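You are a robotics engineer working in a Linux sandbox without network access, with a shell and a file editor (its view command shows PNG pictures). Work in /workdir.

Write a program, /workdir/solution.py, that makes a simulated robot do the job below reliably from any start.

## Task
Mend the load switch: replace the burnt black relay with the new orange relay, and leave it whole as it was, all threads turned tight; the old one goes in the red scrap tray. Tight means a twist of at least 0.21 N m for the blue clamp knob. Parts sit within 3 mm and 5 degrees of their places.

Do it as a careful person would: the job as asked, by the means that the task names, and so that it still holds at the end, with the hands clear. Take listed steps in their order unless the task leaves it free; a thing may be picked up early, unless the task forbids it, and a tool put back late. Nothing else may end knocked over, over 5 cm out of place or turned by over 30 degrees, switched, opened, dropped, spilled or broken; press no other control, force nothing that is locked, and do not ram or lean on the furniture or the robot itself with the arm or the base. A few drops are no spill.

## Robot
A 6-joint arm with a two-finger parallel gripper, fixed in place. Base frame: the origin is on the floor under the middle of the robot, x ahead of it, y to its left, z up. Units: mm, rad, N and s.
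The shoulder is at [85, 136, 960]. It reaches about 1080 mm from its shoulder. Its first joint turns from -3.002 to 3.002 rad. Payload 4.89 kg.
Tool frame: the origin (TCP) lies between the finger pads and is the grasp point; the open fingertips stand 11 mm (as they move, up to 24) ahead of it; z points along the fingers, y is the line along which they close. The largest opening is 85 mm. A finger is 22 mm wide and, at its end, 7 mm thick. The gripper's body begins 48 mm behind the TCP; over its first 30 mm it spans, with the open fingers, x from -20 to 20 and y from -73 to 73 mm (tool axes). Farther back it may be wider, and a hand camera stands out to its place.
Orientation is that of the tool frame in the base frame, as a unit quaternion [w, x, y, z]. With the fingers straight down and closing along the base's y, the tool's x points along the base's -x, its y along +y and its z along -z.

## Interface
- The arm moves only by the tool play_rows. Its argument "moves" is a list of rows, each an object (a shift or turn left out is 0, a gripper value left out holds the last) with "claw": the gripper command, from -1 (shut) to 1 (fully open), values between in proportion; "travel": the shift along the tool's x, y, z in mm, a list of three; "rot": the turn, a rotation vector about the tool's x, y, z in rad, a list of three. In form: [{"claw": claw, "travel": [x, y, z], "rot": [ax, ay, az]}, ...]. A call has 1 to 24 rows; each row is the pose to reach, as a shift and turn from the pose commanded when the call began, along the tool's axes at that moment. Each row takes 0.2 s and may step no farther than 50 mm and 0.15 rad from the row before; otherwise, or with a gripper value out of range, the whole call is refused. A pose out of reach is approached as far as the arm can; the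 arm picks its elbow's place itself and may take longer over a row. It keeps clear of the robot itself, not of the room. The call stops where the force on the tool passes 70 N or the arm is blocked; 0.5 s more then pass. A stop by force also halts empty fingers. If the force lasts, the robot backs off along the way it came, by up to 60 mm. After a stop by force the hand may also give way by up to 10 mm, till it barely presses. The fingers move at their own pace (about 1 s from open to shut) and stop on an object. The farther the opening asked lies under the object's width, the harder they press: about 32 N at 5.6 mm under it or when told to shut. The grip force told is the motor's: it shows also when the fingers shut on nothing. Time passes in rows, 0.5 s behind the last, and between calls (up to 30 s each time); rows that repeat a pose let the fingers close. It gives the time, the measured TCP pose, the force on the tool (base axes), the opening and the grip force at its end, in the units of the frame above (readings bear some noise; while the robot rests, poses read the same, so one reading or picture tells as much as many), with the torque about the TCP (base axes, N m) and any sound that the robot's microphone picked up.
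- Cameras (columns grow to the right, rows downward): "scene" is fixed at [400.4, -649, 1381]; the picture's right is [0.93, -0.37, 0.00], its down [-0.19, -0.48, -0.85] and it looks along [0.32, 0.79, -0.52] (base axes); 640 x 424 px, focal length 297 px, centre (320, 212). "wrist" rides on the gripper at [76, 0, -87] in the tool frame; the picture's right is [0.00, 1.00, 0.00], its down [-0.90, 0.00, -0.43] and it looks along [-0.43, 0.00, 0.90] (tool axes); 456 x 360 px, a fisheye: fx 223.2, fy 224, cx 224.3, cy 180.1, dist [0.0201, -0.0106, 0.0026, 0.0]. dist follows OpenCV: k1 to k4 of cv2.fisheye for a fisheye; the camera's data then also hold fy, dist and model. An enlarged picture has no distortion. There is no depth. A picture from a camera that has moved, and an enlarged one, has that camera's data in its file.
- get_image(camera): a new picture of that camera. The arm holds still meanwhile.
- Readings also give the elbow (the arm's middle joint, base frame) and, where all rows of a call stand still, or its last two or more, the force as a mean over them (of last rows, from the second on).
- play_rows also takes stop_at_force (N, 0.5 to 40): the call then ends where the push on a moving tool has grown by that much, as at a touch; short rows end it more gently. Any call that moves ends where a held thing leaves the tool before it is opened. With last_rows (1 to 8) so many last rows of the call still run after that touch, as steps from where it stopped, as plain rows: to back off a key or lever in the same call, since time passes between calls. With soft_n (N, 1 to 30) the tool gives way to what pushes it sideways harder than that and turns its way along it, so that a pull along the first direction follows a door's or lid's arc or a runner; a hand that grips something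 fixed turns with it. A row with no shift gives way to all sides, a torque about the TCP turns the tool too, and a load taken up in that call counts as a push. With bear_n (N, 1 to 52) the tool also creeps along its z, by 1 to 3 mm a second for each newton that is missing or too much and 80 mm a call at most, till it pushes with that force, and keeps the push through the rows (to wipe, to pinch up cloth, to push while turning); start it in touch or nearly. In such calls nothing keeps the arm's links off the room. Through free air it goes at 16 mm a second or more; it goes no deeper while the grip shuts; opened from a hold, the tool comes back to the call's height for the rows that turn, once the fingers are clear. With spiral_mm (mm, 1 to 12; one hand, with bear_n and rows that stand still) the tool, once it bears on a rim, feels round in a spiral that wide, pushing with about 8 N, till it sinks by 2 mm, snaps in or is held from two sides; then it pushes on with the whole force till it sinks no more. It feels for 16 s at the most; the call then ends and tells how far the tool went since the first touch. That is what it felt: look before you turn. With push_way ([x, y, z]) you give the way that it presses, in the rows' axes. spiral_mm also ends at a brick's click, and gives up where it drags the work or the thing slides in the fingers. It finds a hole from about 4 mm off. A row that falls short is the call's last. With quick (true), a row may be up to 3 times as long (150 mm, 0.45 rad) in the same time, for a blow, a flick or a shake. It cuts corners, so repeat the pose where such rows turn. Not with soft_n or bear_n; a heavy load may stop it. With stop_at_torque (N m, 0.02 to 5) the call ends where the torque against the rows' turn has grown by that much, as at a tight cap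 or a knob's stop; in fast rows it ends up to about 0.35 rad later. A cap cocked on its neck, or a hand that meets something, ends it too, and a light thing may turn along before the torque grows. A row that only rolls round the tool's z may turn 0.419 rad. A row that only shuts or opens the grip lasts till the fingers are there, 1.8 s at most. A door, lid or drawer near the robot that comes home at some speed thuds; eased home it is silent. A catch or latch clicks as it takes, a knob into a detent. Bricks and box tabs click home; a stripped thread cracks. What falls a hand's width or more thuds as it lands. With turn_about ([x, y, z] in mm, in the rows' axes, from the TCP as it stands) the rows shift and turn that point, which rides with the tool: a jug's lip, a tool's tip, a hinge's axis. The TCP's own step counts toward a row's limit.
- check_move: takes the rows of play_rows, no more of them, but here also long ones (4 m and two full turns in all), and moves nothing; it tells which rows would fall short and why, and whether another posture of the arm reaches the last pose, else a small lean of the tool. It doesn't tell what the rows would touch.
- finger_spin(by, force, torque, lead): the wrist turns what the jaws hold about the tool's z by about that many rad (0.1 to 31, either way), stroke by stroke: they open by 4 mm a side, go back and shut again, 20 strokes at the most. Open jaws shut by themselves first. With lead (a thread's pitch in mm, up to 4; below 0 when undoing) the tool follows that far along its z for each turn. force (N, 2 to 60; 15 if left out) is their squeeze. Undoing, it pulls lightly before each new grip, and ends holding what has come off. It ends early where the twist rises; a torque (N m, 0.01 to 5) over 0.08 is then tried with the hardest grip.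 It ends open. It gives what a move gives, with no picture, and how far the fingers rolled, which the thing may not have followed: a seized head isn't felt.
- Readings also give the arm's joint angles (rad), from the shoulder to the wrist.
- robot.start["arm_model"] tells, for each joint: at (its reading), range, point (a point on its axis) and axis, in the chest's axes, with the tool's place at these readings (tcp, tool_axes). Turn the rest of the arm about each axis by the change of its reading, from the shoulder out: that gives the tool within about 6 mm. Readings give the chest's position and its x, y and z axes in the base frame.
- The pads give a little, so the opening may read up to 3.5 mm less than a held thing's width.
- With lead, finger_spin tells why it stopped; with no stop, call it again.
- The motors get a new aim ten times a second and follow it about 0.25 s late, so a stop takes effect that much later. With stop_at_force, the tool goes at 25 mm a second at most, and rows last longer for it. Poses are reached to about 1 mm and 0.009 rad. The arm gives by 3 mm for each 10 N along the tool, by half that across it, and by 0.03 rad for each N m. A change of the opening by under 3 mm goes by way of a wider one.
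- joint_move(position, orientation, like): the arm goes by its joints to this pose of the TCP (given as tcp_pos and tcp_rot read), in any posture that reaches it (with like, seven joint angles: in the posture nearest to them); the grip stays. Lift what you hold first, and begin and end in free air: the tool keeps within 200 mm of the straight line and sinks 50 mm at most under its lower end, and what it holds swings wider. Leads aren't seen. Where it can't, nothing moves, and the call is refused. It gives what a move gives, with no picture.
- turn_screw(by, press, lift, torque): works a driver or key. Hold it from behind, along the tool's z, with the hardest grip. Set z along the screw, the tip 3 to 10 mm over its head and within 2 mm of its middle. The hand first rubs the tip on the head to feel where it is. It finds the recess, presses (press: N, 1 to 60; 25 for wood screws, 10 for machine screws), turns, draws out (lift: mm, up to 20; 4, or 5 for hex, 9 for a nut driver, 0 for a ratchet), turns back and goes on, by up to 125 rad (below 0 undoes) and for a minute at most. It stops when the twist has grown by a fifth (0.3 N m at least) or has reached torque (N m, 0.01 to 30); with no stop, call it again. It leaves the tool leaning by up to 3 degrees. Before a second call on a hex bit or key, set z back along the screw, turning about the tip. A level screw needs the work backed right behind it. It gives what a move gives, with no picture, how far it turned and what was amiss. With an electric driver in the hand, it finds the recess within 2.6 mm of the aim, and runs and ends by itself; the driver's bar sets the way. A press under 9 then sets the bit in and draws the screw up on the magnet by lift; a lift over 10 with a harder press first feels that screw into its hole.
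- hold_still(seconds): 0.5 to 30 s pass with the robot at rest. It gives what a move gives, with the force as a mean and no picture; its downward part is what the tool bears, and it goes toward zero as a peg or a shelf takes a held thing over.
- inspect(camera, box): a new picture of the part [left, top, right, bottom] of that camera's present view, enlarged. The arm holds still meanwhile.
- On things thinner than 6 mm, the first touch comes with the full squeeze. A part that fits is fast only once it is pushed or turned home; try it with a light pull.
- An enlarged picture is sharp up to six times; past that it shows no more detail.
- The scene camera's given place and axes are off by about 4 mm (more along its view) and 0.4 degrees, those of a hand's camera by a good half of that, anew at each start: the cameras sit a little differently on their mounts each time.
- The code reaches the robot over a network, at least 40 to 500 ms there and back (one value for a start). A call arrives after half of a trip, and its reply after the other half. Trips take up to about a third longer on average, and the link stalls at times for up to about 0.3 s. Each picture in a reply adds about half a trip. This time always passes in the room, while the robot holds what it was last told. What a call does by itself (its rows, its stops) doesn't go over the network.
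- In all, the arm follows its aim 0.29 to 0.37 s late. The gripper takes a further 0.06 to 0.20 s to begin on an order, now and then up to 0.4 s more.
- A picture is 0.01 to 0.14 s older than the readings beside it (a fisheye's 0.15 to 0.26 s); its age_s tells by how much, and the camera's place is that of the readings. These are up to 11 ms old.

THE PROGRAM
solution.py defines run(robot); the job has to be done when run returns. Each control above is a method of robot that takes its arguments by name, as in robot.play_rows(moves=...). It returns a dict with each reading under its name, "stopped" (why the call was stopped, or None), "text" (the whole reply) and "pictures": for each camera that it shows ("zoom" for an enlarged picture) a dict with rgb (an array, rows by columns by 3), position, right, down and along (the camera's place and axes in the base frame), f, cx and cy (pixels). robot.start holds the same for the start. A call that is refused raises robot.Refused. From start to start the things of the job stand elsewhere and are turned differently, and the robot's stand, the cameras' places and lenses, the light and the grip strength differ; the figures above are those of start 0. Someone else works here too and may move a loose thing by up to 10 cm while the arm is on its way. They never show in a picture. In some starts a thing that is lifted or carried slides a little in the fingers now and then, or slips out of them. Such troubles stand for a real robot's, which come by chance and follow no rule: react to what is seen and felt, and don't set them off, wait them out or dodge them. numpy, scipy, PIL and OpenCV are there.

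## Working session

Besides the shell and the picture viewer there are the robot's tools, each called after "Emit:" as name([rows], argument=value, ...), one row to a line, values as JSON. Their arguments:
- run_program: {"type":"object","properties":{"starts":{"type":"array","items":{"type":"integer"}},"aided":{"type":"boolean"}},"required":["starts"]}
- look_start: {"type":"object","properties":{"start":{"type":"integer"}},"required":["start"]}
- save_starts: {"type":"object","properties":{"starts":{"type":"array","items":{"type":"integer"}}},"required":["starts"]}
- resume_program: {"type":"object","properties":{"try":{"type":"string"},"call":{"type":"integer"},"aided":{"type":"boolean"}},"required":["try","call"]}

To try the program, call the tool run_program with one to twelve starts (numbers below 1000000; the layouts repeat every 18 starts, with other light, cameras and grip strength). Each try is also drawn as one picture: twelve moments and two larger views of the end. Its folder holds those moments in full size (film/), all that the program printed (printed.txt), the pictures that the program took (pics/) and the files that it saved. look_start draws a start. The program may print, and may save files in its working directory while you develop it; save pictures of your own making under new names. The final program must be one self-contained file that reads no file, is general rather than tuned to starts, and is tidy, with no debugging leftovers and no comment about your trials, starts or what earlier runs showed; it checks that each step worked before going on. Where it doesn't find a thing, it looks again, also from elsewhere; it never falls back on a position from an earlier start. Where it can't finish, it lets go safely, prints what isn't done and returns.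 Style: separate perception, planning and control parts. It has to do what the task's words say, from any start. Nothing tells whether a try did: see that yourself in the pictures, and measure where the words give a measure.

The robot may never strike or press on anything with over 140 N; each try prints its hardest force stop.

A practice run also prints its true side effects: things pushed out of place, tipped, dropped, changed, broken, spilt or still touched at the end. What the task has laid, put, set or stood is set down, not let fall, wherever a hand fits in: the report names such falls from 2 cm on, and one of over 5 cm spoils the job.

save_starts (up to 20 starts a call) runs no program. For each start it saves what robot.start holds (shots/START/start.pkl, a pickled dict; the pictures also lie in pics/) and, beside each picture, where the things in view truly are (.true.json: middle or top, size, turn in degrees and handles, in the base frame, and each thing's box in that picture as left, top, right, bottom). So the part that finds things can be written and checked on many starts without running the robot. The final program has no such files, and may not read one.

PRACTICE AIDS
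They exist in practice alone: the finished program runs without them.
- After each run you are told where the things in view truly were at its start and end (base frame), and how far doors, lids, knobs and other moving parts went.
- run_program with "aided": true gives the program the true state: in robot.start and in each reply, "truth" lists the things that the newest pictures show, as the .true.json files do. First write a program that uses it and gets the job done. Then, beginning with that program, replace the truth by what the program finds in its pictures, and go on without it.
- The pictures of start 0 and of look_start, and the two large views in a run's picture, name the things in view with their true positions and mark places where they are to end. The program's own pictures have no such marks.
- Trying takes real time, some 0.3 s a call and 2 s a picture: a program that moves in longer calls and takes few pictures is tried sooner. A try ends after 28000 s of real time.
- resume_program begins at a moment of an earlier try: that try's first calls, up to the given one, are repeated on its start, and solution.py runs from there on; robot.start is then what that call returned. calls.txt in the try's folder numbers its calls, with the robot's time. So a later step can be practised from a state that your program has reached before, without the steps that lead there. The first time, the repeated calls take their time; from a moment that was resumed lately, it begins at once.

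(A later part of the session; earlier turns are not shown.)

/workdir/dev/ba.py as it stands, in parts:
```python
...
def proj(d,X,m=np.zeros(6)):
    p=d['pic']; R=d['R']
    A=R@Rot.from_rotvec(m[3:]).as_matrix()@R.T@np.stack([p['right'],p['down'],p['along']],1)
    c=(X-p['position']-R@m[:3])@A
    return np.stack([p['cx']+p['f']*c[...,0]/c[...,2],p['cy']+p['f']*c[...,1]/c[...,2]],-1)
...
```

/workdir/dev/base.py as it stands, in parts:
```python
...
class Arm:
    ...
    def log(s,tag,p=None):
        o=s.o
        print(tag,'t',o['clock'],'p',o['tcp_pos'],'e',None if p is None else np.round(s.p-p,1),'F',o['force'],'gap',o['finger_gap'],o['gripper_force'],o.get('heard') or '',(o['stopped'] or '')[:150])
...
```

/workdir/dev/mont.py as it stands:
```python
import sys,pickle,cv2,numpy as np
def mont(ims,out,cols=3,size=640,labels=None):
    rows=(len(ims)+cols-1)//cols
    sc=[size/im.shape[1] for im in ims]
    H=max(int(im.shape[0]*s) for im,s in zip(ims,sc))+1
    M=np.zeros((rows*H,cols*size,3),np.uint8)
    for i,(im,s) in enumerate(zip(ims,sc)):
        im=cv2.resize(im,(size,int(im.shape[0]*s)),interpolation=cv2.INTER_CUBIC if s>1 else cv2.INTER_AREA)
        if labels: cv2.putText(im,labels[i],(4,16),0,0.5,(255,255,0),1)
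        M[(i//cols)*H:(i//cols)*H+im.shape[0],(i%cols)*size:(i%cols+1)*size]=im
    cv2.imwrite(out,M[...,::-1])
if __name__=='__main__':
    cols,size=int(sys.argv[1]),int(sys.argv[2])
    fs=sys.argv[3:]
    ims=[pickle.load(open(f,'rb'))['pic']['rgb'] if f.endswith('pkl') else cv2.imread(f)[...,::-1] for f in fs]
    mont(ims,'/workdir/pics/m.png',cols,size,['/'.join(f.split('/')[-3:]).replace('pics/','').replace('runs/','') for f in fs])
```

View /workdir/pics/m.png

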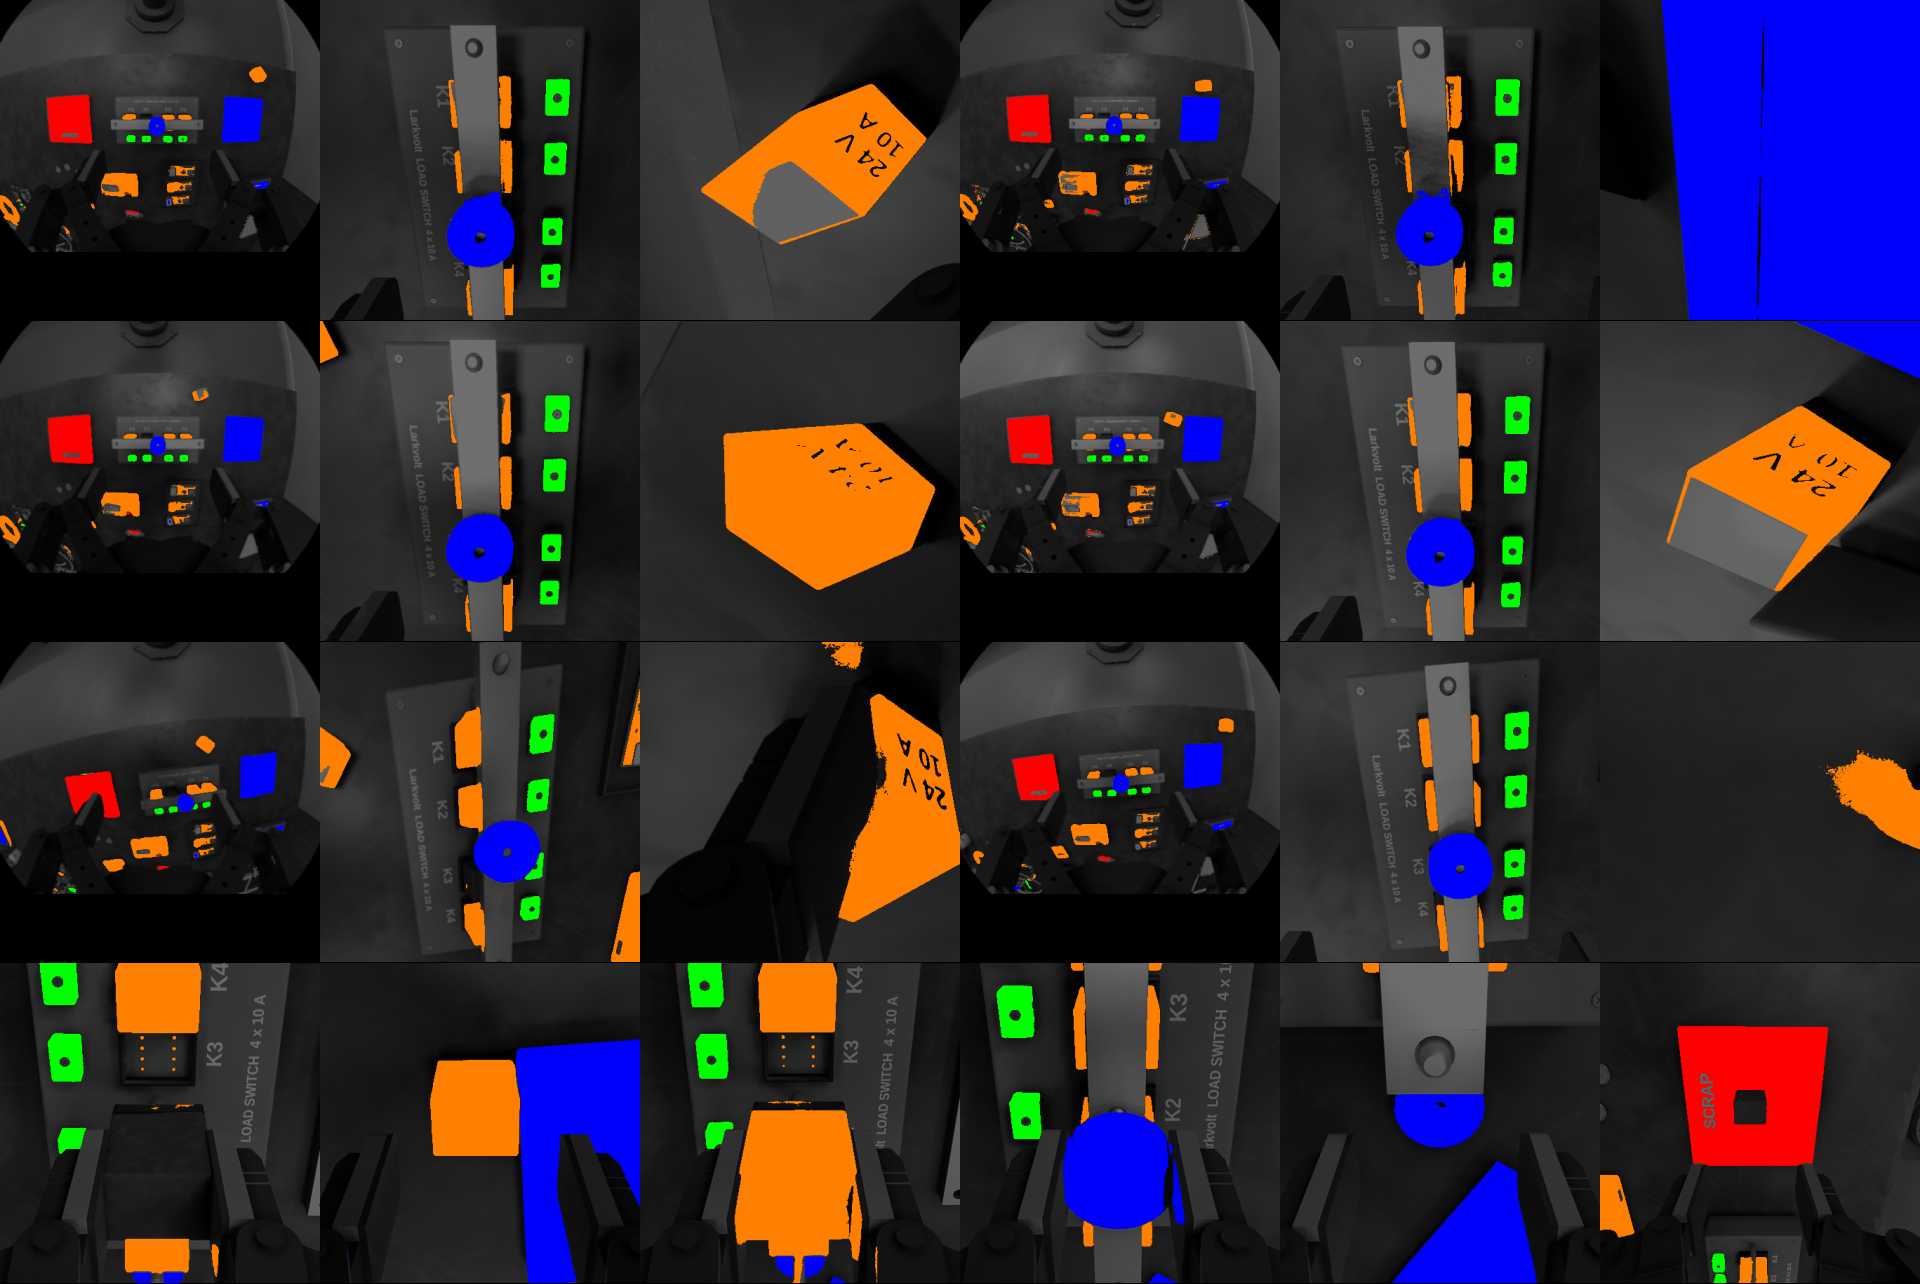

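```bash
cd /workdir && cat > src/1_head.py <<'E'
"""Replace the burnt relay of the load switch and put the switch together again.

Lengths are in mm and angles in rad. A pose is a 4x4 matrix in the base frame unless it
says otherwise. A part's origin is its middle. The switch's origin lies on the bench under
its stud, with x along the clamp bar and y toward the terminal blocks.
"""
from dataclasses import dataclass

import cv2
import numpy as np
from scipy.optimize import least_squares
from scipy.spatial.transform import Rotation


class Trouble(Exception):
    """A step did not work out."""


class Dropped(Trouble):
    """The held part has left the fingers."""


# ======================================================================================
# Geometry
# ======================================================================================

def frame(point=(0, 0, 0), turn=(0, 0, 0)):
    pose = np.eye(4)
    pose[:3, :3] = Rotation.from_rotvec(turn).as_matrix()
    pose[:3, 3] = point
    return pose


def level(point, yaw=0.0):
    return frame(point, (0, 0, yaw))


def pointing_down(point, yaw):
    """Tool pose with the fingers straight down and the camera on the side of yaw."""
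    return level(point, yaw) @ frame(turn=(np.pi, 0, 0))


def place(pose, points):
    return np.asarray(points, float) @ pose[:3, :3].T + pose[:3, 3]


def spot(pose):
    return pose[:3, 3].copy()


def yaw_of(pose):
    return np.arctan2(pose[1, 0], pose[0, 0])


def turn_of(pose):
    return Rotation.from_matrix(pose[:3, :3]).as_rotvec()


def raised(pose, rise):
    return frame((0, 0, rise)) @ pose


def at_height(pose, z):
    return raised(pose, z - pose[2, 3])


def swung(pose, centre, turn):
    """The pose turned about a point, by a rotation vector in base axes."""
    return frame(centre, turn) @ frame(-np.asarray(centre)) @ pose


def inverse(pose):
    return np.linalg.inv(pose)


def length(vectors):
    return np.linalg.norm(vectors, axis=-1)


def wrap(angle):
    return (angle + np.pi) % (2 * np.pi) - np.pi


def circle(count):
    angles = np.arange(count) * 2 * np.pi / count
    return np.stack([np.cos(angles), np.sin(angles), np.zeros(count)], 1)


def box_corners(size):
    signs = [(x, y, z) for x in (-1, 1) for y in (-1, 1) for z in (-1, 1)]
    return np.array(signs) * np.asarray(size) / 2


# ======================================================================================
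# The things of the job
# ======================================================================================

@dataclass(frozen=True)
class Part:
    name: str
    size: tuple
    colour: str = None
    foot: float = 0.0
    is_round: bool = False

    @property
    def height(self):
        return self.size[2]

    @property
    def hull(self):
        if not self.is_round:
            return box_corners(self.size)
        rim = circle(32) * self.size[0] / 2
        return np.vstack([rim + (0, 0, side * self.height / 2) for side in (-1, 1)])

    @property
    def coloured_hull(self):
        """The hull without the dark foot."""
        return np.maximum(self.hull, (-np.inf, -np.inf, self.foot - self.height / 2))


KNOB = Part('knob', (30, 30, 17), 'blue', is_round=True)
BAR = Part('clamp bar', (174, 18, 10))
NEW_RELAY = Part('new relay', (21, 27, 35), 'orange', foot=3)
BURNT_RELAY = Part('burnt relay', (21, 27, 35), 'burnt')

BENCH_HEIGHT = 800
HOUSING = (180, 104, 34)
SOCKETS = (-56.5, -23, 23, 56.5)
BAR_SEAT, KNOB_SEAT, THREAD_START, STUD_TOP = 69, 79, 85, 91
THREAD_PITCH = 1.0
BAR_HOLES, HOLE_RADIUS = (-80, 0, 80), 3.75
SCREW_RADIUS = 2.2
TERMINAL_SCREWS = np.array([(x, 38, 43) for x in SOCKETS])
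CORNER_SCREWS = np.array([(x, y, 34.5) for x in (-82, 82) for y in (-44, 44)])
SCREWS = np.vstack([TERMINAL_SCREWS, CORNER_SCREWS])
TRAY_FLOOR = 4
CAMERA_MOUNT = np.array([76.0, 0.0, -87.0])


E
cat > src/2_perception.py <<'E'
# ======================================================================================
# Perception
# ======================================================================================

# Hue and its tolerance in degrees, least saturation in shade and in glare.
COLOURS = {
    'blue': (218, 22, 0.45, 0.3),
    'green': (128, 35, 0.28, 0.2),
    'red': (357, 13, 0.45, 0.3),
    'orange': (29, 17, 0.55, 0.1),
}


def white_balance(rgb):
    """Channel gains that make the greys of a wide picture neutral."""
    pixels = rgb.reshape(-1, 3).astype(float)
    mean = pixels.mean(1)
    greys = pixels[(mean > 40) & (mean < 220) & (np.ptp(pixels, axis=1) < 0.35 * mean)]
    if len(greys) < 100:
        return np.ones(3)
    return 1 / np.median(greys / greys.mean(1, keepdims=True), 0)


class View:
    """A white-balanced picture and the camera that took it."""

    def __init__(self, picture, gains, tool=None, offset=(0, 0, 0)):
        rgb = picture['rgb'].astype(np.float32)
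        unclipped = np.clip((255 - rgb.max(2, keepdims=True)) / 40, 0, 1)
        self.rgb = (rgb * (1 + (gains - 1) * unclipped)).astype(np.float32)
        self.size = np.array(rgb.shape[1::-1])
        self.focal = np.array([picture['f'], picture.get('fy', picture['f'])], float)
        self.centre = np.array([picture['cx'], picture['cy']], float)
        self.dist = picture['dist'] if picture.get('model') == 'fisheye' else None
        self.tool = tool
        self.given = frame(np.asarray(picture['position']) - offset)
        self.given[:3, :3] = np.stack([picture[axis] for axis in ('right', 'down', 'along')], 1)
        self.camera = self.given
        self.masks = {}

    def remount(self, error):
        """Allow for the hand camera's mounting error, a shift and a turn in tool axes."""
        axes = self.tool[:3, :3]
        turned = swung(self.given, spot(self.given), axes @ error[3:])
        self.camera = frame(axes @ error[:3]) @ turned
        return self

    def _distort(self, angle):
        return angle * (1 + sum(k * angle ** (2 * i + 2) for i, k in enumerate(self.dist)))

    def project(self, points):
        local = (np.asarray(points, float) - self.camera[:3, 3]) @ self.camera[:3, :3]
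        flat, depth = local[..., :2], local[..., 2:]
        if self.dist is None:
            return self.centre + self.focal * flat / np.maximum(depth, 1e-3)
        radius = np.maximum(length(flat)[..., None], 1e-9)
        angle = np.minimum(np.arctan2(radius, depth), 1.6)
        return self.centre + self.focal * flat / radius * self._distort(angle)

    def on_level(self, pixels, z):
        """Where the pixels' rays meet the height z."""
        flat = (np.asarray(pixels, float) - self.centre) / self.focal
        depth = np.ones_like(flat[..., :1])
        if self.dist is not None:
            angle = radius = np.maximum(length(flat)[..., None], 1e-9)
            for _ in range(4):
                angle = angle + radius - self._distort(angle)
            flat, depth = flat / radius * np.sin(angle), np.cos(angle)
        rays = np.concatenate([flat, depth], -1) @ self.camera[:3, :3].T
        origin = spot(self.camera)
        return origin + rays * (z - origin[2]) / np.minimum(rays[..., 2:], -1e-3)

    def shows(self, pixels, margin=0):
        return np.all((pixels >= margin) & (pixels <= self.size - 1 - margin), -1)

    def mask(self, colour):
        if colour not in self.masks:
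            hue, tolerance, in_shade, in_glare = COLOURS[colour]
            smooth = cv2.GaussianBlur(self.rgb, (0, 0), 0.7)
            h, s, v = cv2.split(cv2.cvtColor(smooth, cv2.COLOR_RGB2HSV))
            vivid = (s > np.interp(v, (150, 245), (in_shade, in_glare))) & (s * v > 22)
            self.masks[colour] = (vivid & (abs((h - hue + 180) % 360 - 180) < tolerance)
                                  ).astype(np.float32)
        return self.masks[colour]

    def share(self, colour, points):
        """The share of the points that are seen in this colour."""
        pixels = self.project(points).reshape(1, -1, 2)
        return float((sample(self.mask(colour), pixels) * self.shows(pixels)).mean())

    def blobs(self, colour, least=6):
        """Convex outlines, in pixels, of the patches of this colour."""
        contours, _ = cv2.findContours(self.mask(colour).astype(np.uint8), cv2.RETR_EXTERNAL,
                                       cv2.CHAIN_APPROX_SIMPLE)
        hulls = [cv2.convexHull(contour)[:, 0].astype(np.float32) for contour in contours]
        return [hull for hull in hulls if cv2.contourArea(hull) >= least]


def sample(image, pixels):
    return cv2.remap(image, pixels.astype(np.float32), None, cv2.INTER_LINEAR,
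                     borderMode=cv2.BORDER_REPLICATE)


def plane_grid(pose, span, scale):
    """Points on the pose's xy plane out to span, scale of them per mm."""
    half = int(span * scale)
    x, y = np.meshgrid(*[np.arange(-half, half + 1) / scale] * 2)
    return place(pose, np.stack([x, y, np.zeros_like(x)], -1))


def middle(polygon):
    moments = cv2.moments(polygon)
    return np.array([moments['m10'], moments['m01']]) / max(moments['m00'], 1e-9)


def summit(values):
    """Offset of a parabola's top from the middle one of three values."""
    left, centre, right = values
    return np.clip(0.5 * (left - right) / np.minimum(left - 2 * centre + right, -1e-9), -1, 1)


# ---- Flat outlines -------------------------------------------------------------------

def ring(radius, count=48):
    """Points and normals of a circle."""
    return circle(count) * radius, circle(count)


def bar_outline():
    """Points and normals of the bar's top face and its holes, about that face's middle."""
    half = np.array(BAR.size) / 2
    pieces = []
    for axis in (0, 1):
        for side in (-1, 1):
            normal, run = side * np.eye(3)[axis], np.eye(3)[1 - axis]
            steps = np.arange(1 - half[1 - axis], half[1 - axis], 1.0)
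            pieces.append((normal * half + steps[:, None] * run, np.tile(normal, (len(steps), 1))))
    points, normals = ring(HOLE_RADIUS, 32)
    pieces += [(points + (x, 0, 0), normals) for x in BAR_HOLES]
    return tuple(np.vstack(column) for column in zip(*pieces))


def edge_field(view, grid):
    """Edge directions over a grid of points as doubled angles, alike for weak and strong edges."""
    pixels = view.project(grid)
    image = cv2.GaussianBlur(np.sqrt(sample(view.rgb, pixels) + 4), (0, 0), 1.2)
    gradient = (cv2.Sobel(image, -1, 1, 0) + 1j * cv2.Sobel(image, -1, 0, 1)) / 8
    field = (gradient ** 2).sum(-1) * view.shows(pixels)
    field /= abs(field) + 0.02
    return np.dstack([field.real, field.imag]).astype(np.float32)


def match_outline(view, pose, outline, span, scale, turns=(0.0,)):
    """Slide and turn a flat outline over the pose's plane. Gives a score up to 1 and the pose."""
    points, normals = outline
    half = int(length(points).max() * scale) + 7
    field = edge_field(view, plane_grid(pose, span + half / scale, scale))
    best = (0.0, pose)
    for turn in turns:
        cells = place(level((0, 0, 0), turn), points)[:, :2] * scale + half
        doubled = 2 * (np.arctan2(normals[:, 1], normals[:, 0]) + turn)
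        template = np.zeros((2 * half + 1, 2 * half + 1, 2), np.float32)
        np.add.at(template, tuple(np.rint(cells).astype(int).T[::-1]),
                  np.stack([np.cos(doubled), np.sin(doubled)], 1) / len(points))
        scores = cv2.matchTemplate(field, cv2.GaussianBlur(template, (0, 0), 1.3), cv2.TM_CCORR)
        row, column = np.add(np.unravel_index(scores[1:-1, 1:-1].argmax(),
                                              np.subtract(scores.shape, 2)), 1)
        if scores[row, column] > best[0]:
            cell = np.array([column + summit(scores[row, column - 1:column + 2]),
                             row + summit(scores[row - 1:row + 2, column])])
            shift = (cell - (len(scores) - 1) / 2) / scale
            best = (float(scores[row, column]), pose @ level((*shift, 0), turn))
    return best


# ---- Fitting poses to edges ----------------------------------------------------------

def solve_pose(start, axes, spread, misfit):
    """The pose near start with the least robust misfit; spread is the prior in the given axes."""
    def moved(step):
        step = step * spread
        return frame(axes @ step[:3]) @ swung(start, spot(start), axes @ step[3:])

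    def residuals(step):
        errors = misfit(moved(step))
        return np.concatenate([np.sign(errors) * np.sqrt(np.log1p(errors ** 2)), step])

    return moved(least_squares(residuals, np.zeros(6), max_nfev=25).x)


def silhouette(view, pose, hull, spacing=5):
    """Points of a convex body on its outline in the picture, and the outline's normals."""
    pixels = view.project(place(pose, hull))
    order = cv2.convexHull(pixels.astype(np.float32), returnPoints=False).ravel()
    points, normals = [], []
    for a, b in zip(order, np.roll(order, -1)):
        run = pixels[b] - pixels[a]
        count = int(np.clip(length(run) / spacing, 1, 80))
        normal = np.array([run[1], -run[0]]) / max(length(run), 1e-9)
        points.append(hull[a] + (np.arange(count)[:, None] + 0.5) / count * (hull[b] - hull[a]))
        normals.append(np.tile(normal * np.sign(normal @ (pixels[a] - pixels.mean(0))), (count, 1)))
    return np.vstack(points), np.vstack(normals)


def visible_edges(view, pose, part):
    """Points on the edges by which the part is fitted, and their normals in the picture."""
    if part is not BAR:
        return silhouette(view, pose, part.coloured_hull)
    points, normals = bar_outline()
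    points = points + (0, 0, BAR.height / 2)
    run = (view.project(place(pose, points + np.cross(normals, (0, 0, 0.1))))
           - view.project(place(pose, points)))
    return points, run[:, ::-1] * (1, -1) / np.maximum(length(run), 1e-9)[:, None]


def find_edges(view, pixels, normals, reach, colour):
    """The best edge along each normal: its pixel, and whether there is one."""
    offsets = np.arange(-reach - 1, reach + 1.1, 0.5)
    lines = pixels[:, None] + offsets[:, None] * normals[:, None]
    across = normals[:, None]
    smooth = cv2.GaussianBlur(view.rgb, (0, 0), 1.0)
    step = length(sample(smooth, lines + 0.75 * across) - sample(smooth, lines - 0.75 * across))
    merit = np.sqrt(step) * np.exp(-0.7 * (offsets / reach) ** 2) * view.shows(lines, 2)
    merit[:, 1:-1] *= (step[:, 1:-1] >= np.maximum(step[:, :-2], step[:, 2:])) & (step[:, 1:-1] > 5)
    if colour:
        merit *= sample(view.mask(colour), lines - 4 * across)
        merit *= 1 - 0.6 * sample(view.mask(colour), lines + 4 * across)
    rows, best = np.arange(len(pixels)), merit[:, 1:-1].argmax(1) + 1
    shift = offsets[best] + 0.5 * summit([step[rows, best + i] for i in (-1, 0, 1)])
    return pixels + shift[:, None] * normals, merit[rows, best] > 0.5


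def fit_part(view, part, guess, axes, spread, reaches=(16, 8, 4, 3), start=None):
    """Fit the part's edges to the picture. Gives the share of edges found and the pose."""
    pose, support = guess if start is None else start, 0.0
    for reach in reaches:
        points, normals = visible_edges(view, pose, part)
        edges, found = find_edges(view, view.project(place(pose, points)), normals, reach,
                                  part.colour)
        if found.sum() < 10:
            return 0.0, guess

        def misfit(trial):
            errors = ((view.project(place(trial, points)) - edges) * normals).sum(1)
            return errors[found] / max(reach / 3, 1)

        pose = solve_pose(guess, axes, spread, misfit)
        support = (abs(misfit(pose)) < 1.5).sum() / len(points)
    return support, pose


# ---- The switch ----------------------------------------------------------------------

def switch_hints(view):
    """Places in a far picture where something knob-like stands among orange, likeliest first."""
    hints = []
    for blob in view.blobs('blue', 2):
        rim = view.on_level(blob, BENCH_HEIGHT + THREAD_START)
        centre = rim.mean(0)
        if length(rim - centre).max() < 60 and length(centre[:2]) < 1150:
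            around = plane_grid(level(centre - (0, 0, 30)), 65, 0.5)
            orange = view.share('orange', around)
            if orange > 0.01:
                hints.append((min(orange, 0.1) + view.share('red', plane_grid(
                    at_height(level(centre), BENCH_HEIGHT), 300, 0.1)), centre))
    return [centre for _, centre in sorted(hints, key=lambda hint: -hint[0])]


def socket_colours(view, switch):
    """For each socket, how much of a relay's top there looks orange beside the bar."""
    strips = np.array([(x, y, BAR_SEAT - 1) for x in range(-7, 8, 2) for y in (-11.5, 11.5)])
    return np.array([view.share('orange', place(switch, strips + (x, 0, 0))) for x in SOCKETS])


def spot_switch(view, bench):
    """Rough pose of the switch from its row of green terminals, or None."""
    greens = [view.on_level(middle(blob), bench + TERMINAL_SCREWS[0, 2])
              for blob in sorted(view.blobs('green'), key=cv2.contourArea)[-20:]]
    tops = (TERMINAL_SCREWS[:, None] + circle(8) * 4).reshape(-1, 3)
    knob = circle(8) * 9 + (0, 0, KNOB_SEAT + KNOB.height)
    best, least = None, 1.0
    for first in greens:
        for second in greens:
            for i, j in zip(*np.triu_indices(len(SOCKETS), 1)):
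                run = second - first
                if abs(length(run) - (SOCKETS[j] - SOCKETS[i])) > 4:
                    continue
                pose = (level((first + second) / 2, np.arctan2(run[1], run[0]))
                        @ frame(-TERMINAL_SCREWS[[i, j]].mean(0)))
                green = view.share('green', place(pose, tops))
                others = socket_colours(view, pose).mean() + view.share('blue', place(pose, knob))
                score = green + min(others, 1.0) + 0.001 * length(run)
                if green > 0.45 and score > least:
                    best, least = pose, score
    return best


def find_screws(view, switch, span):
    """The switch's screws that are seen: their places on the switch, and their pixels."""
    points, pixels = [], []
    for screw in SCREWS:
        guess = switch @ frame(screw)
        if view.shows(view.project(spot(guess)), 8):
            score, found = match_outline(view, guess, ring(SCREW_RADIUS, 96), span, 8)
            if score > 0.42:
                points.append(screw)
                pixels.append(view.project(spot(found)))
    return np.reshape(points, (-1, 3)), np.reshape(pixels, (-1, 2))


def fit_switch(view, guess):
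    """The switch's pose on the bench from the screws near their guessed places, or None."""
    points, pixels = find_screws(view, guess, 6)
    if len(points) < 3:
        return None

    def misfit(pose):
        return (view.project(place(pose, points)) - pixels).ravel() / 0.7

    pose = solve_pose(guess, np.eye(3), np.array([20, 20, 0.01, 1e-5, 1e-5, 0.2]), misfit)
    good = length(misfit(pose).reshape(-1, 2)) < 2.5
    if good.sum() < max(3, 0.6 * len(points)):
        return None
    return pose


def calibrate(views, guess):
    """The switch's pose and the hand camera's mounting error from views from several sides."""
    sightings = [find_screws(view, spot_switch(view, guess[2, 3]) if guess is None else guess, 7)
                 for view in views]
    if sum(len(points) >= 4 for points, _ in sightings) < 3:
        raise Trouble('too few of the switch\'s screws are seen')
    spread = np.array([20, 20, 2, 0.2, 2, 2, 2, 0.004, 0.004, 0.004])

    def unpack(step):
        values = step * spread
        return guess @ level(values[:3], values[3]), values[4:]

    def misfit(step):
        pose, error = unpack(step)
        return np.concatenate([(view.remount(error).project(place(pose, points)) - pixels).ravel()
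                               for view, (points, pixels) in zip(views, sightings)]) / 0.3

    step = np.zeros(len(spread))
    for loss in ('soft_l1', 'cauchy'):
        step = least_squares(lambda step: np.concatenate([misfit(step), step]), step,
                             loss=loss, f_scale=2).x
    if np.percentile(abs(misfit(step)), 75) > 3:
        raise Trouble('the views of the switch do not agree')
    return unpack(step)


E
cat > dev/ba2.py <<'E'
import pickle,sys,json,numpy as np
exec(open('src/1_head.py').read()+open('src/2_perception.py').read())
np.set_printoptions(precision=2,suppress=True,linewidth=170)
def tool(d):
    T=np.eye(4);T[:3,:3]=d['R'];T[:3,3]=d['p'];return T
def truth(st,name):
    T=json.load(open(f'shots/{st}/pics/000_scene.true.json'))
    return [t for t in (T if isinstance(T,list) else T['things']) if t['name']==name]
def start(st): return pickle.load(open(f'shots/{st}/start.pkl','rb'))
def load(st,files):
    g=white_balance(start(st)['pictures']['wrist']['rgb'])
    ds=[pickle.load(open(f,'rb')) for f in files]
    off=np.median([d['pic']['position']-d['p']-d['R']@CAMERA_MOUNT for d in ds],0)
    return [View(d['pic'],g,tool(d),off) for d in ds],ds
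if __name__=='__main__':
    for st in range(18):
        s=start(st);p=s['pictures']['scene'];k=np.array(truth(st,'clamp bar')[0]['centre'])
        print(st,[int(length((h-k)[:2])) for h in switch_hints(View(p,white_balance(p['rgb'])))],end='; ')
    print()
    for st in (0,1,2,3,5,6,7,9,11,12,13,15):
        k=np.array(truth(st,'clamp bar')[0]['centre']);k[2]=800
        V,_=load(st,[f'runs/011_start{st}/{n}.pkl' for n in('s0','c0','c1','c2','c3')])
        g=spot_switch(V[0],800)
        if g is None: print(st,'none'); continue
        try: T,e=calibrate(V[1:],g)
        except Trouble as t: print(st,t); continue
        print(st,spot(g)-k,'%.1f'%np.degrees(yaw_of(g)),'|',spot(T)-k,'%.2f'%np.degrees(yaw_of(T)),e*[1,1,1,1e3,1e3,1e3],[None if (f:=fit_switch(v,T)) is None else round(length(spot(f)-spot(T)),2).item() for v in V[1:]])
E
time python3 dev/ba2.py
```

```text
0 [48]; 1 [2]; 2 [2, 182]; 3 [9, 1355]; 4 [33, 271]; 5 [16]; 6 [44]; 7 [29]; 8 [40, 225, 262]; 9 [11]; 10 [7]; 11 [27]; 12 [12, 171]; 13 [10, 166]; 14 [7]; 15 [35]; 16 [31]; 17 [19]; 
0 [-0.23 -1.25  0.  ] -45.2 | [-0.44 -0.38  0.79] -45.09 [ 0.89 -0.65 -0.64 -0.96  0.44 -0.87] [0.31, 0.08, 0.13, 0.02]
1 [ 0.47 -4.45  0.  ] -45.0 | [-0.54 -0.37  0.79] -45.10 [-0.32  1.32 -1.84 -5.89 -0.22 -1.25] [0.17, 0.01, 0.16, 0.06]
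2 [ 2.12 -5.73  0.  ] -45.1 | [-0.28 -0.67  1.42] -44.80 [ 1.6   3.79 -3.77 -1.55  0.21 -4.14] [0.19, 0.07, 0.24, 0.16]
3 [-1.49 -1.06  0.  ] -45.4 | [-0.62  0.55  0.22] -44.89 [ 2.02 -0.19 -0.83  1.65 -2.71 -2.34] [0.16, 0.06, 0.19, None]
5 [-0.86  0.68  0.  ] -45.0 | [-0.26  0.11  1.86] -44.93 [-0.52 -0.7   1.82  3.49 -1.27 -0.63] [0.27, 0.09, 0.34, None]
6 [ 0.82 -2.5   0.  ] -44.7 | [-0.35 -0.49  0.5 ] -44.76 [-0.37  0.23  1.47 -2.4  -0.51 -5.25] [0.21, 0.05, 0.23, 0.1]
7 [-1.21 -0.84  0.  ] -45.2 | [ 0.05 -0.12  1.03] -45.07 [-0.45 -2.02  1.32 -2.21 -2.18 -4.27] [0.15, 0.09, 0.62, 0.09]
9 [-2.65 -2.47  0.  ] -45.2 | [-0.35 -0.18  0.74] -45.08 [-0.73 -1.48 -1.98 -2.25 -2.43 -2.02] [0.15, 0.07, 0.53, 0.09]
11 [-2.77 -3.03  0.  ] -45.2 | [-0.67 -0.81  1.82] -44.99 [ 0.23 -1.36 -2.35 -5.43 -2.5   1.49] [0.27, 0.14, 0.25, 0.05]
12 too few of the switch's screws are seen
13 [-0.24 -1.93  0.  ] -44.7 | [ 0.02 -0.51  1.59] -45.21 [ 0.32 -0.02 -2.81 -2.47  2.53  3.49] [0.13, 0.09, 0.15, 0.06]
15 [-5.31 -4.57  0.  ] -45.7 | [-0.31  0.56 -1.27] -45.30 [-1.9   2.89 -0.47  5.01 -4.66  2.14] [0.13, 0.15, 0.28, None]
real	0m6.185s
user	0m6.063s
sys	0m0.220s
```

```bash
cd /workdir
sed -i 's/find_screws(view, spot_switch(view, guess\[2, 3\]) if guess is None else guess, 7)/find_screws(view, guess, 7)/' src/2_perception.py
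python3 - <<'E'
s=open('/workdir/src/2_perception.py').read()
s=s.replace("""find_screws(view, guess, 7)
                 for view in views]""","find_screws(view, guess, 7) for view in views]")
open('/workdir/src/2_perception.py','w').write(s)
E
cat > src/2b_parts.py <<'E'
# ---- Loose parts ---------------------------------------------------------------------

RESTING_SPREAD = np.array([30, 30, 2, 1e-5, 1e-5, 0.5])
HELD_SPREAD = np.array([4, 0.7, 2, 0.004, 0.05, 0.006])


def resting_turns(part):
    """The ways in which the part can rest on a level surface, upright first."""
    turns = [(0, 0, 0), (np.pi / 2, 0, 0)]
    if not part.is_round:
        turns += [(0, np.pi / 2, 0)] + [(np.pi, 0, 0)] * (part.foot > 0)
    return [frame(turn=turn) for turn in turns]


def underside(part, pose):
    return place(pose, part.hull)[:, 2].min()


def is_upright(part, pose):
    return pose[2, 2] > 0.97


def overlap(view, part, pose, blob):
    """Shared area over joint area of the part's outline and a blob."""
    outline = cv2.convexHull(view.project(place(pose, part.coloured_hull)).astype(np.float32))
    shared, _ = cv2.intersectConvexConvex(outline, blob)
    return shared / max(cv2.contourArea(outline) + cv2.contourArea(blob) - shared, 1e-9)


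def resting_guesses(view, part, blob, floor):
    """For each way to rest on the floor, the overlap and the pose that best explain a blob."""
    guesses, centre = [], middle(blob)
    for rest in resting_turns(part):
        z = floor - underside(part, rest)
        point, trials = view.on_level(centre, z), []
        for yaw in np.arange(0, np.pi if abs(rest[2, 2]) > 0.5 else 2 * np.pi, np.pi / 15):
            pixels = view.project(place(level(point, yaw) @ rest, part.coloured_hull))
            shown = view.on_level(middle(cv2.convexHull(pixels.astype(np.float32))), z)
            pose = level(2 * point - shown, yaw) @ rest
            trials.append((overlap(view, part, pose, blob), pose))
        guesses.append(max(trials, key=lambda trial: trial[0]))
    return guesses


def candidates(view, part, switch):
    """Blobs that may be the loose part, each with the height of what it would rest on."""
    found = []
    for blob in view.blobs(part.colour, 25):
        floor = switch[2, 3]
        on_housing = place(inverse(switch), view.on_level(middle(blob), floor + HOUSING[2] + 12))
        if np.all(abs(on_housing[:2]) < np.array(HOUSING[:2]) / 2):
            floor += HOUSING[2]
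        rim = view.on_level(blob, floor + 12).astype(np.float32)
        in_row = place(inverse(switch), view.on_level(middle(blob), switch[2, 3] + 55))
        seated = part.colour == 'orange' and abs(in_row[0]) < 72 and abs(in_row[1]) < 17
        if 250 < cv2.contourArea(rim[:, :2].copy()) < 3200 and not seated:
            found.append((blob, floor))
    return found


def spot_part(view, part, switch):
    """Rough poses of what may be the loose part in a wide picture, likeliest first."""
    guesses = [max(resting_guesses(view, part, blob, floor), key=lambda guess: guess[0])
               for blob, floor in candidates(view, part, switch)]
    guesses = [(score * view.share(part.colour, place(pose, part.hull * 0.6)), pose)
               for score, pose in guesses]
    return [pose for score, pose in sorted(guesses, key=lambda guess: -guess[0]) if score > 0.4]


def fit_resting(view, part, switch):
    """The pose of a coloured part that rests somewhere in a close picture, or None."""
    best, least = None, 1.3
    for blob, floor in candidates(view, part, switch):
        for score, guess in resting_guesses(view, part, blob, floor):
            if score > 0.55:
                support, pose = fit_part(view, part, guess, np.eye(3), RESTING_SPREAD)
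                merit = support + overlap(view, part, pose, blob) + 0.05 * is_upright(part, pose)
                if merit > least:
                    best, least = pose, merit
    return best


def find_bar(view, guess, span, turn):
    """The pose of a bar that lies flat within span and turn of the guess, or None."""
    to_top = frame((0, 0, BAR.height / 2))
    turns = np.arange(-turn, turn + 1e-6, 0.02)
    score, top = match_outline(view, guess @ to_top, bar_outline(), span, 1, turns)
    if score < 0.1:
        return None
    support, pose = fit_part(view, BAR, top @ inverse(to_top), np.eye(3), RESTING_SPREAD, (5, 3, 2))
    return pose if support > 0.55 else None


def fit_held(view, part, grip):
    """The held part's pose in the tool frame, sought about the earlier one. None if unclear."""
    guess, axes = view.tool @ grip, view.tool[:3, :3]
    reaches = (8, 4, 2, 2) if part is BAR else (16, 8, 4, 3)
    best, least = None, 0.5
    for x, z, pitch in ((0, 0, 0), (0, 5, 0), (4, 0, 0), (-4, 0, 0), (0, 0, 0.12), (0, 0, -0.12)):
        start = frame(axes @ (x, 0, z)) @ swung(guess, spot(view.tool), axes[:, 1] * pitch)
        support, pose = fit_part(view, part, guess, axes, HELD_SPREAD, reaches, start)
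        if support > least:
            best, least = inverse(view.tool) @ pose, support + 0.03
        if support > 0.85:
            break
    return best


# ---- The bench -----------------------------------------------------------------------

class RoomMap:
    """For points on the bench, the distance to the rim of a free area."""

    SCALE, SPAN = 0.5, 420

    def __init__(self, pose, free):
        self.pose = pose
        self.distance = cv2.distanceTransform(free.astype(np.uint8), cv2.DIST_L2, 5) / self.SCALE

    def __call__(self, points):
        cells = (place(inverse(self.pose), points)[..., :2] + self.SPAN) * self.SCALE
        return sample(self.distance, cells.reshape(1, -1, 2)).reshape(cells.shape[:-1])


def bare_bench(view, switch):
    """Map of the plain bench that adjoins the switch's front."""
    grid = plane_grid(switch, RoomMap.SPAN, RoomMap.SCALE)
    pixels = view.project(grid)
    shade = cv2.GaussianBlur(np.log(sample(view.rgb, pixels) + 30), (0, 0), 0.8)
    slope = np.hypot(cv2.Sobel(shade, -1, 1, 0), cv2.Sobel(shade, -1, 0, 1)).max(2) / 8
    plain = (slope < 0.03) & (np.ptp(shade, axis=2) < 0.2) & view.shows(pixels, 3)
    _, labels = cv2.connectedComponents(plain.astype(np.uint8), connectivity=4)
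    x, y, _ = np.moveaxis(place(inverse(switch), grid), -1, 0)
    front = labels[plain & (abs(x) < HOUSING[0] / 2) & (abs(y + HOUSING[1] / 2 + 20) < 10)]
    clear_of_switch = (abs(x) > HOUSING[0] / 2) | (abs(y) > HOUSING[1] / 2)
    return RoomMap(switch, plain & clear_of_switch
                   & (labels == np.bincount(front, minlength=1).argmax()))


def red_tray(view, switch):
    """Points on the scrap tray's floor and their distances from its rim, or None."""
    floor = raised(switch, TRAY_FLOOR)
    grid = plane_grid(floor, RoomMap.SPAN, RoomMap.SCALE)
    pixels = view.project(grid)
    red = (sample(view.mask('red'), pixels) > 0.5) & view.shows(pixels)
    contours, _ = cv2.findContours(red.astype(np.uint8), cv2.RETR_EXTERNAL, cv2.CHAIN_APPROX_SIMPLE)
    contours = [c for c in contours if 5000 < cv2.contourArea(c) / RoomMap.SCALE ** 2 < 24000]
    if not contours:
        return None
    inside = cv2.fillConvexPoly(np.zeros(red.shape, np.uint8),
                                cv2.convexHull(max(contours, key=cv2.contourArea)), 1) > 0
    return grid[inside], RoomMap(floor, inside).distance[inside]


E
cat > dev/t1.py <<'E'
import sys,time; sys.path.insert(0,'dev')
exec(open('dev/ba2.py').read().split("if __name__")[0]); exec(open('src/2b_parts.py').read())
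from mont import mont
ims=[]
for st in (0,1,2,3,5,6,7,9,11,12,13,15):
    V,_=load(st,[f'runs/011_start{st}/{n}.pkl' for n in('s0','c0','c1','c2','c3')])
    g=spot_switch(V[0],800); t=time.time()
    P=spot_part(V[0],NEW_RELAY,g); tr=[r for r in truth(st,'orange relay') if r['centre'][2]<830]
    tray=red_tray(V[0],g); c=tray[0][tray[1]>tray[1].max()-2].mean(0)
    print(st,[(spot(p)-tr[0]['centre']).round(0) for p in P] if tr else P,c-truth(st,'red scrap tray')[0]['top'],tray[1].max().round(),'%.1fs'%(time.time()-t))
    m=bare_bench(V[0],g); im=sample(V[0].rgb,V[0].project(plane_grid(g,420,.5))).clip(0,255).astype(np.uint8)
    im[m.distance>0,1]=(im[m.distance>0,1]*.5+100).astype(np.uint8); im[m.distance>28,2]=255
    ims.append(im[90:270][::-1])
mont(ims,'pics/m.png',3,500)
E
python3 dev/t1.py
```

```text
0 [array([ 0., -0.,  0.])] [ 3.39 -0.75  0.  ] 62.0 0.1s
1 [array([ 3., -3.,  0.])] [ 5.33 -4.1   0.  ] 64.0 0.1s
2 [array([ 3., -3.,  0.])] [ 4.17 -2.96  0.  ] 64.0 0.1s
3 [array([ 1., -0.,  0.])] [ 2.58 -0.39  0.  ] 62.0 0.0s
5 [array([ 1., -2.,  0.])] [ 2.97 -1.42  0.  ] 66.0 0.0s
6 [array([-1., -1.,  0.])] [ 5.72 -3.51  0.  ] 64.0 0.1s
7 [array([-1.,  1.,  0.])] [ 1.25 -2.91  0.  ] 64.0 0.0s
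9 [] [ 1.08 -0.44  0.  ] 64.0 0.0s
11 [array([-3., -2.,  0.])] [-0.14 -1.1   0.  ] 64.0 0.1s
12 [array([-0.,  2.,  0.])] [ 1.16 -1.16  0.  ] 64.0 0.1s
13 [array([ 1.,  8., -4.])] [ 2.26 -0.09  0.  ] 64.0 0.1s
15 [array([-2., -3.,  0.])] [  3.21 -14.3    0.  ] 62.0 0.0s
```

View /workdir/pics/m.png

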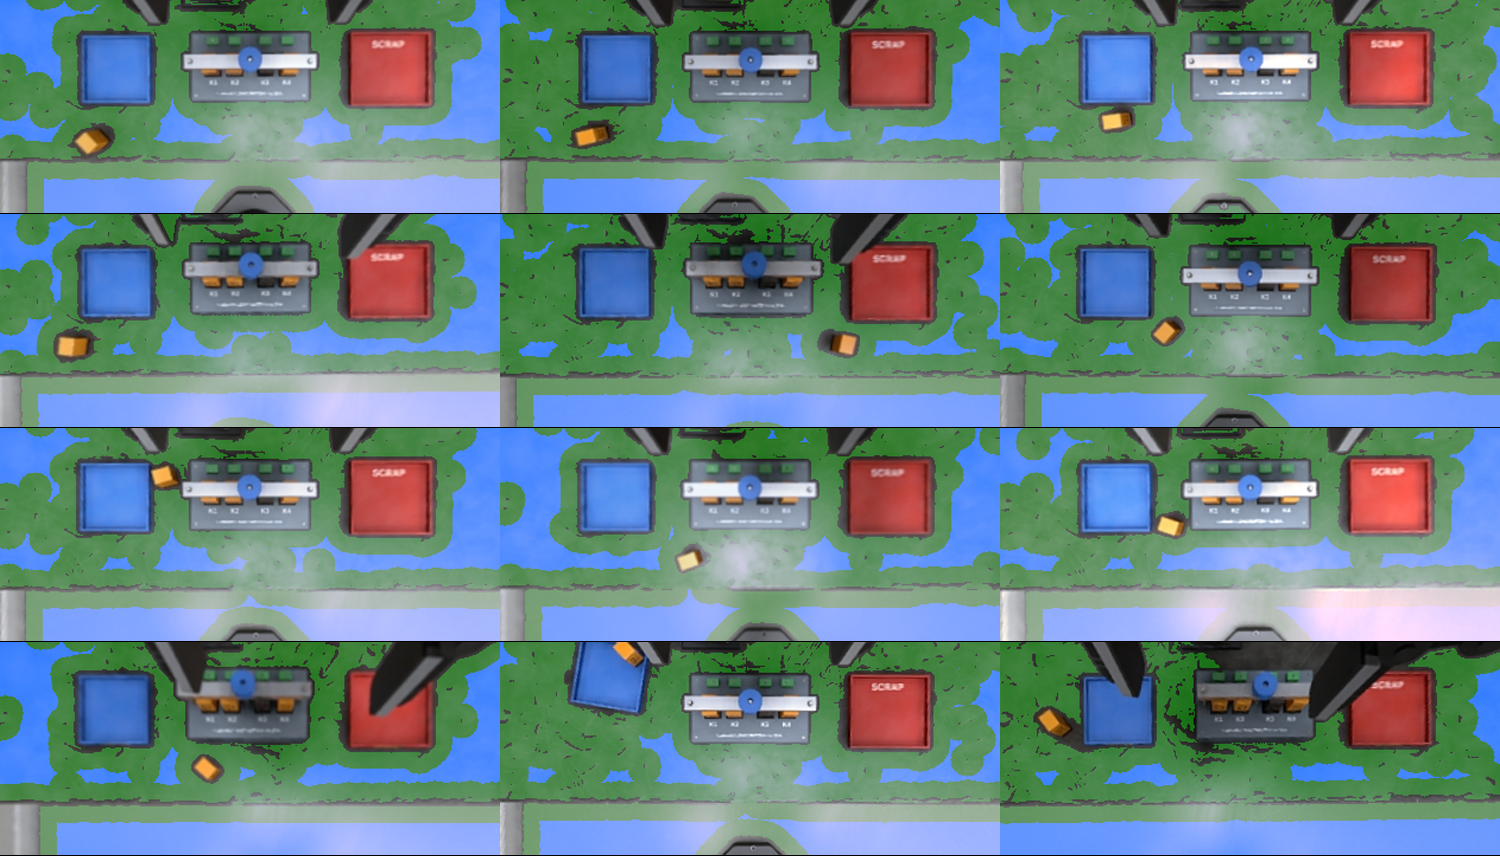

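```bash
cd /workdir && python3 - <<'E'
import sys; sys.path.insert(0,'dev')
exec(open('dev/ba2.py').read().split("if __name__")[0]); exec(open('src/2b_parts.py').read())
for st in (9,11,0):
    V,_=load(st,[f'runs/011_start{st}/{n}.pkl' for n in('s0','c0','c1')])
    r=[r for r in truth(st,'orange relay') if r['centre'][2]<830][0]
    x,y=V[0].project(np.array(r['centre'])+[0,0,17]).astype(int)
    print(st,V[0].rgb[y,x],cv2.cvtColor(V[0].rgb[y:y+1,x:x+1],cv2.COLOR_RGB2HSV))
x,y=V[0].project(place(spot_switch(V[0],800),[35,135,20])).astype(int); print('tester',cv2.cvtColor(V[0].rgb[y-2:y+3:2,x-6:x+7:6],cv2.COLOR_RGB2HSV).reshape(-1,3))
E
```

```text
9 [238.08 222.85 166.85] [[[ 47.17   0.3  238.08]]]
11 [255. 218. 117.] [[[ 43.91   0.54 255.  ]]]
0 [239.14 182.87  93.84] [[[ 36.76   0.61 239.14]]]
tester [[38.82  0.13 45.29]
 [36.16  0.15 51.07]
 [38.09  0.11 49.15]
 [37.11  0.18 45.29]
 [33.46  0.15 46.25]
 [29.03  0.13 45.29]
 [42.56  0.33 34.69]
 [33.89  0.16 44.33]
 [29.97  0.15 42.4 ]]
```

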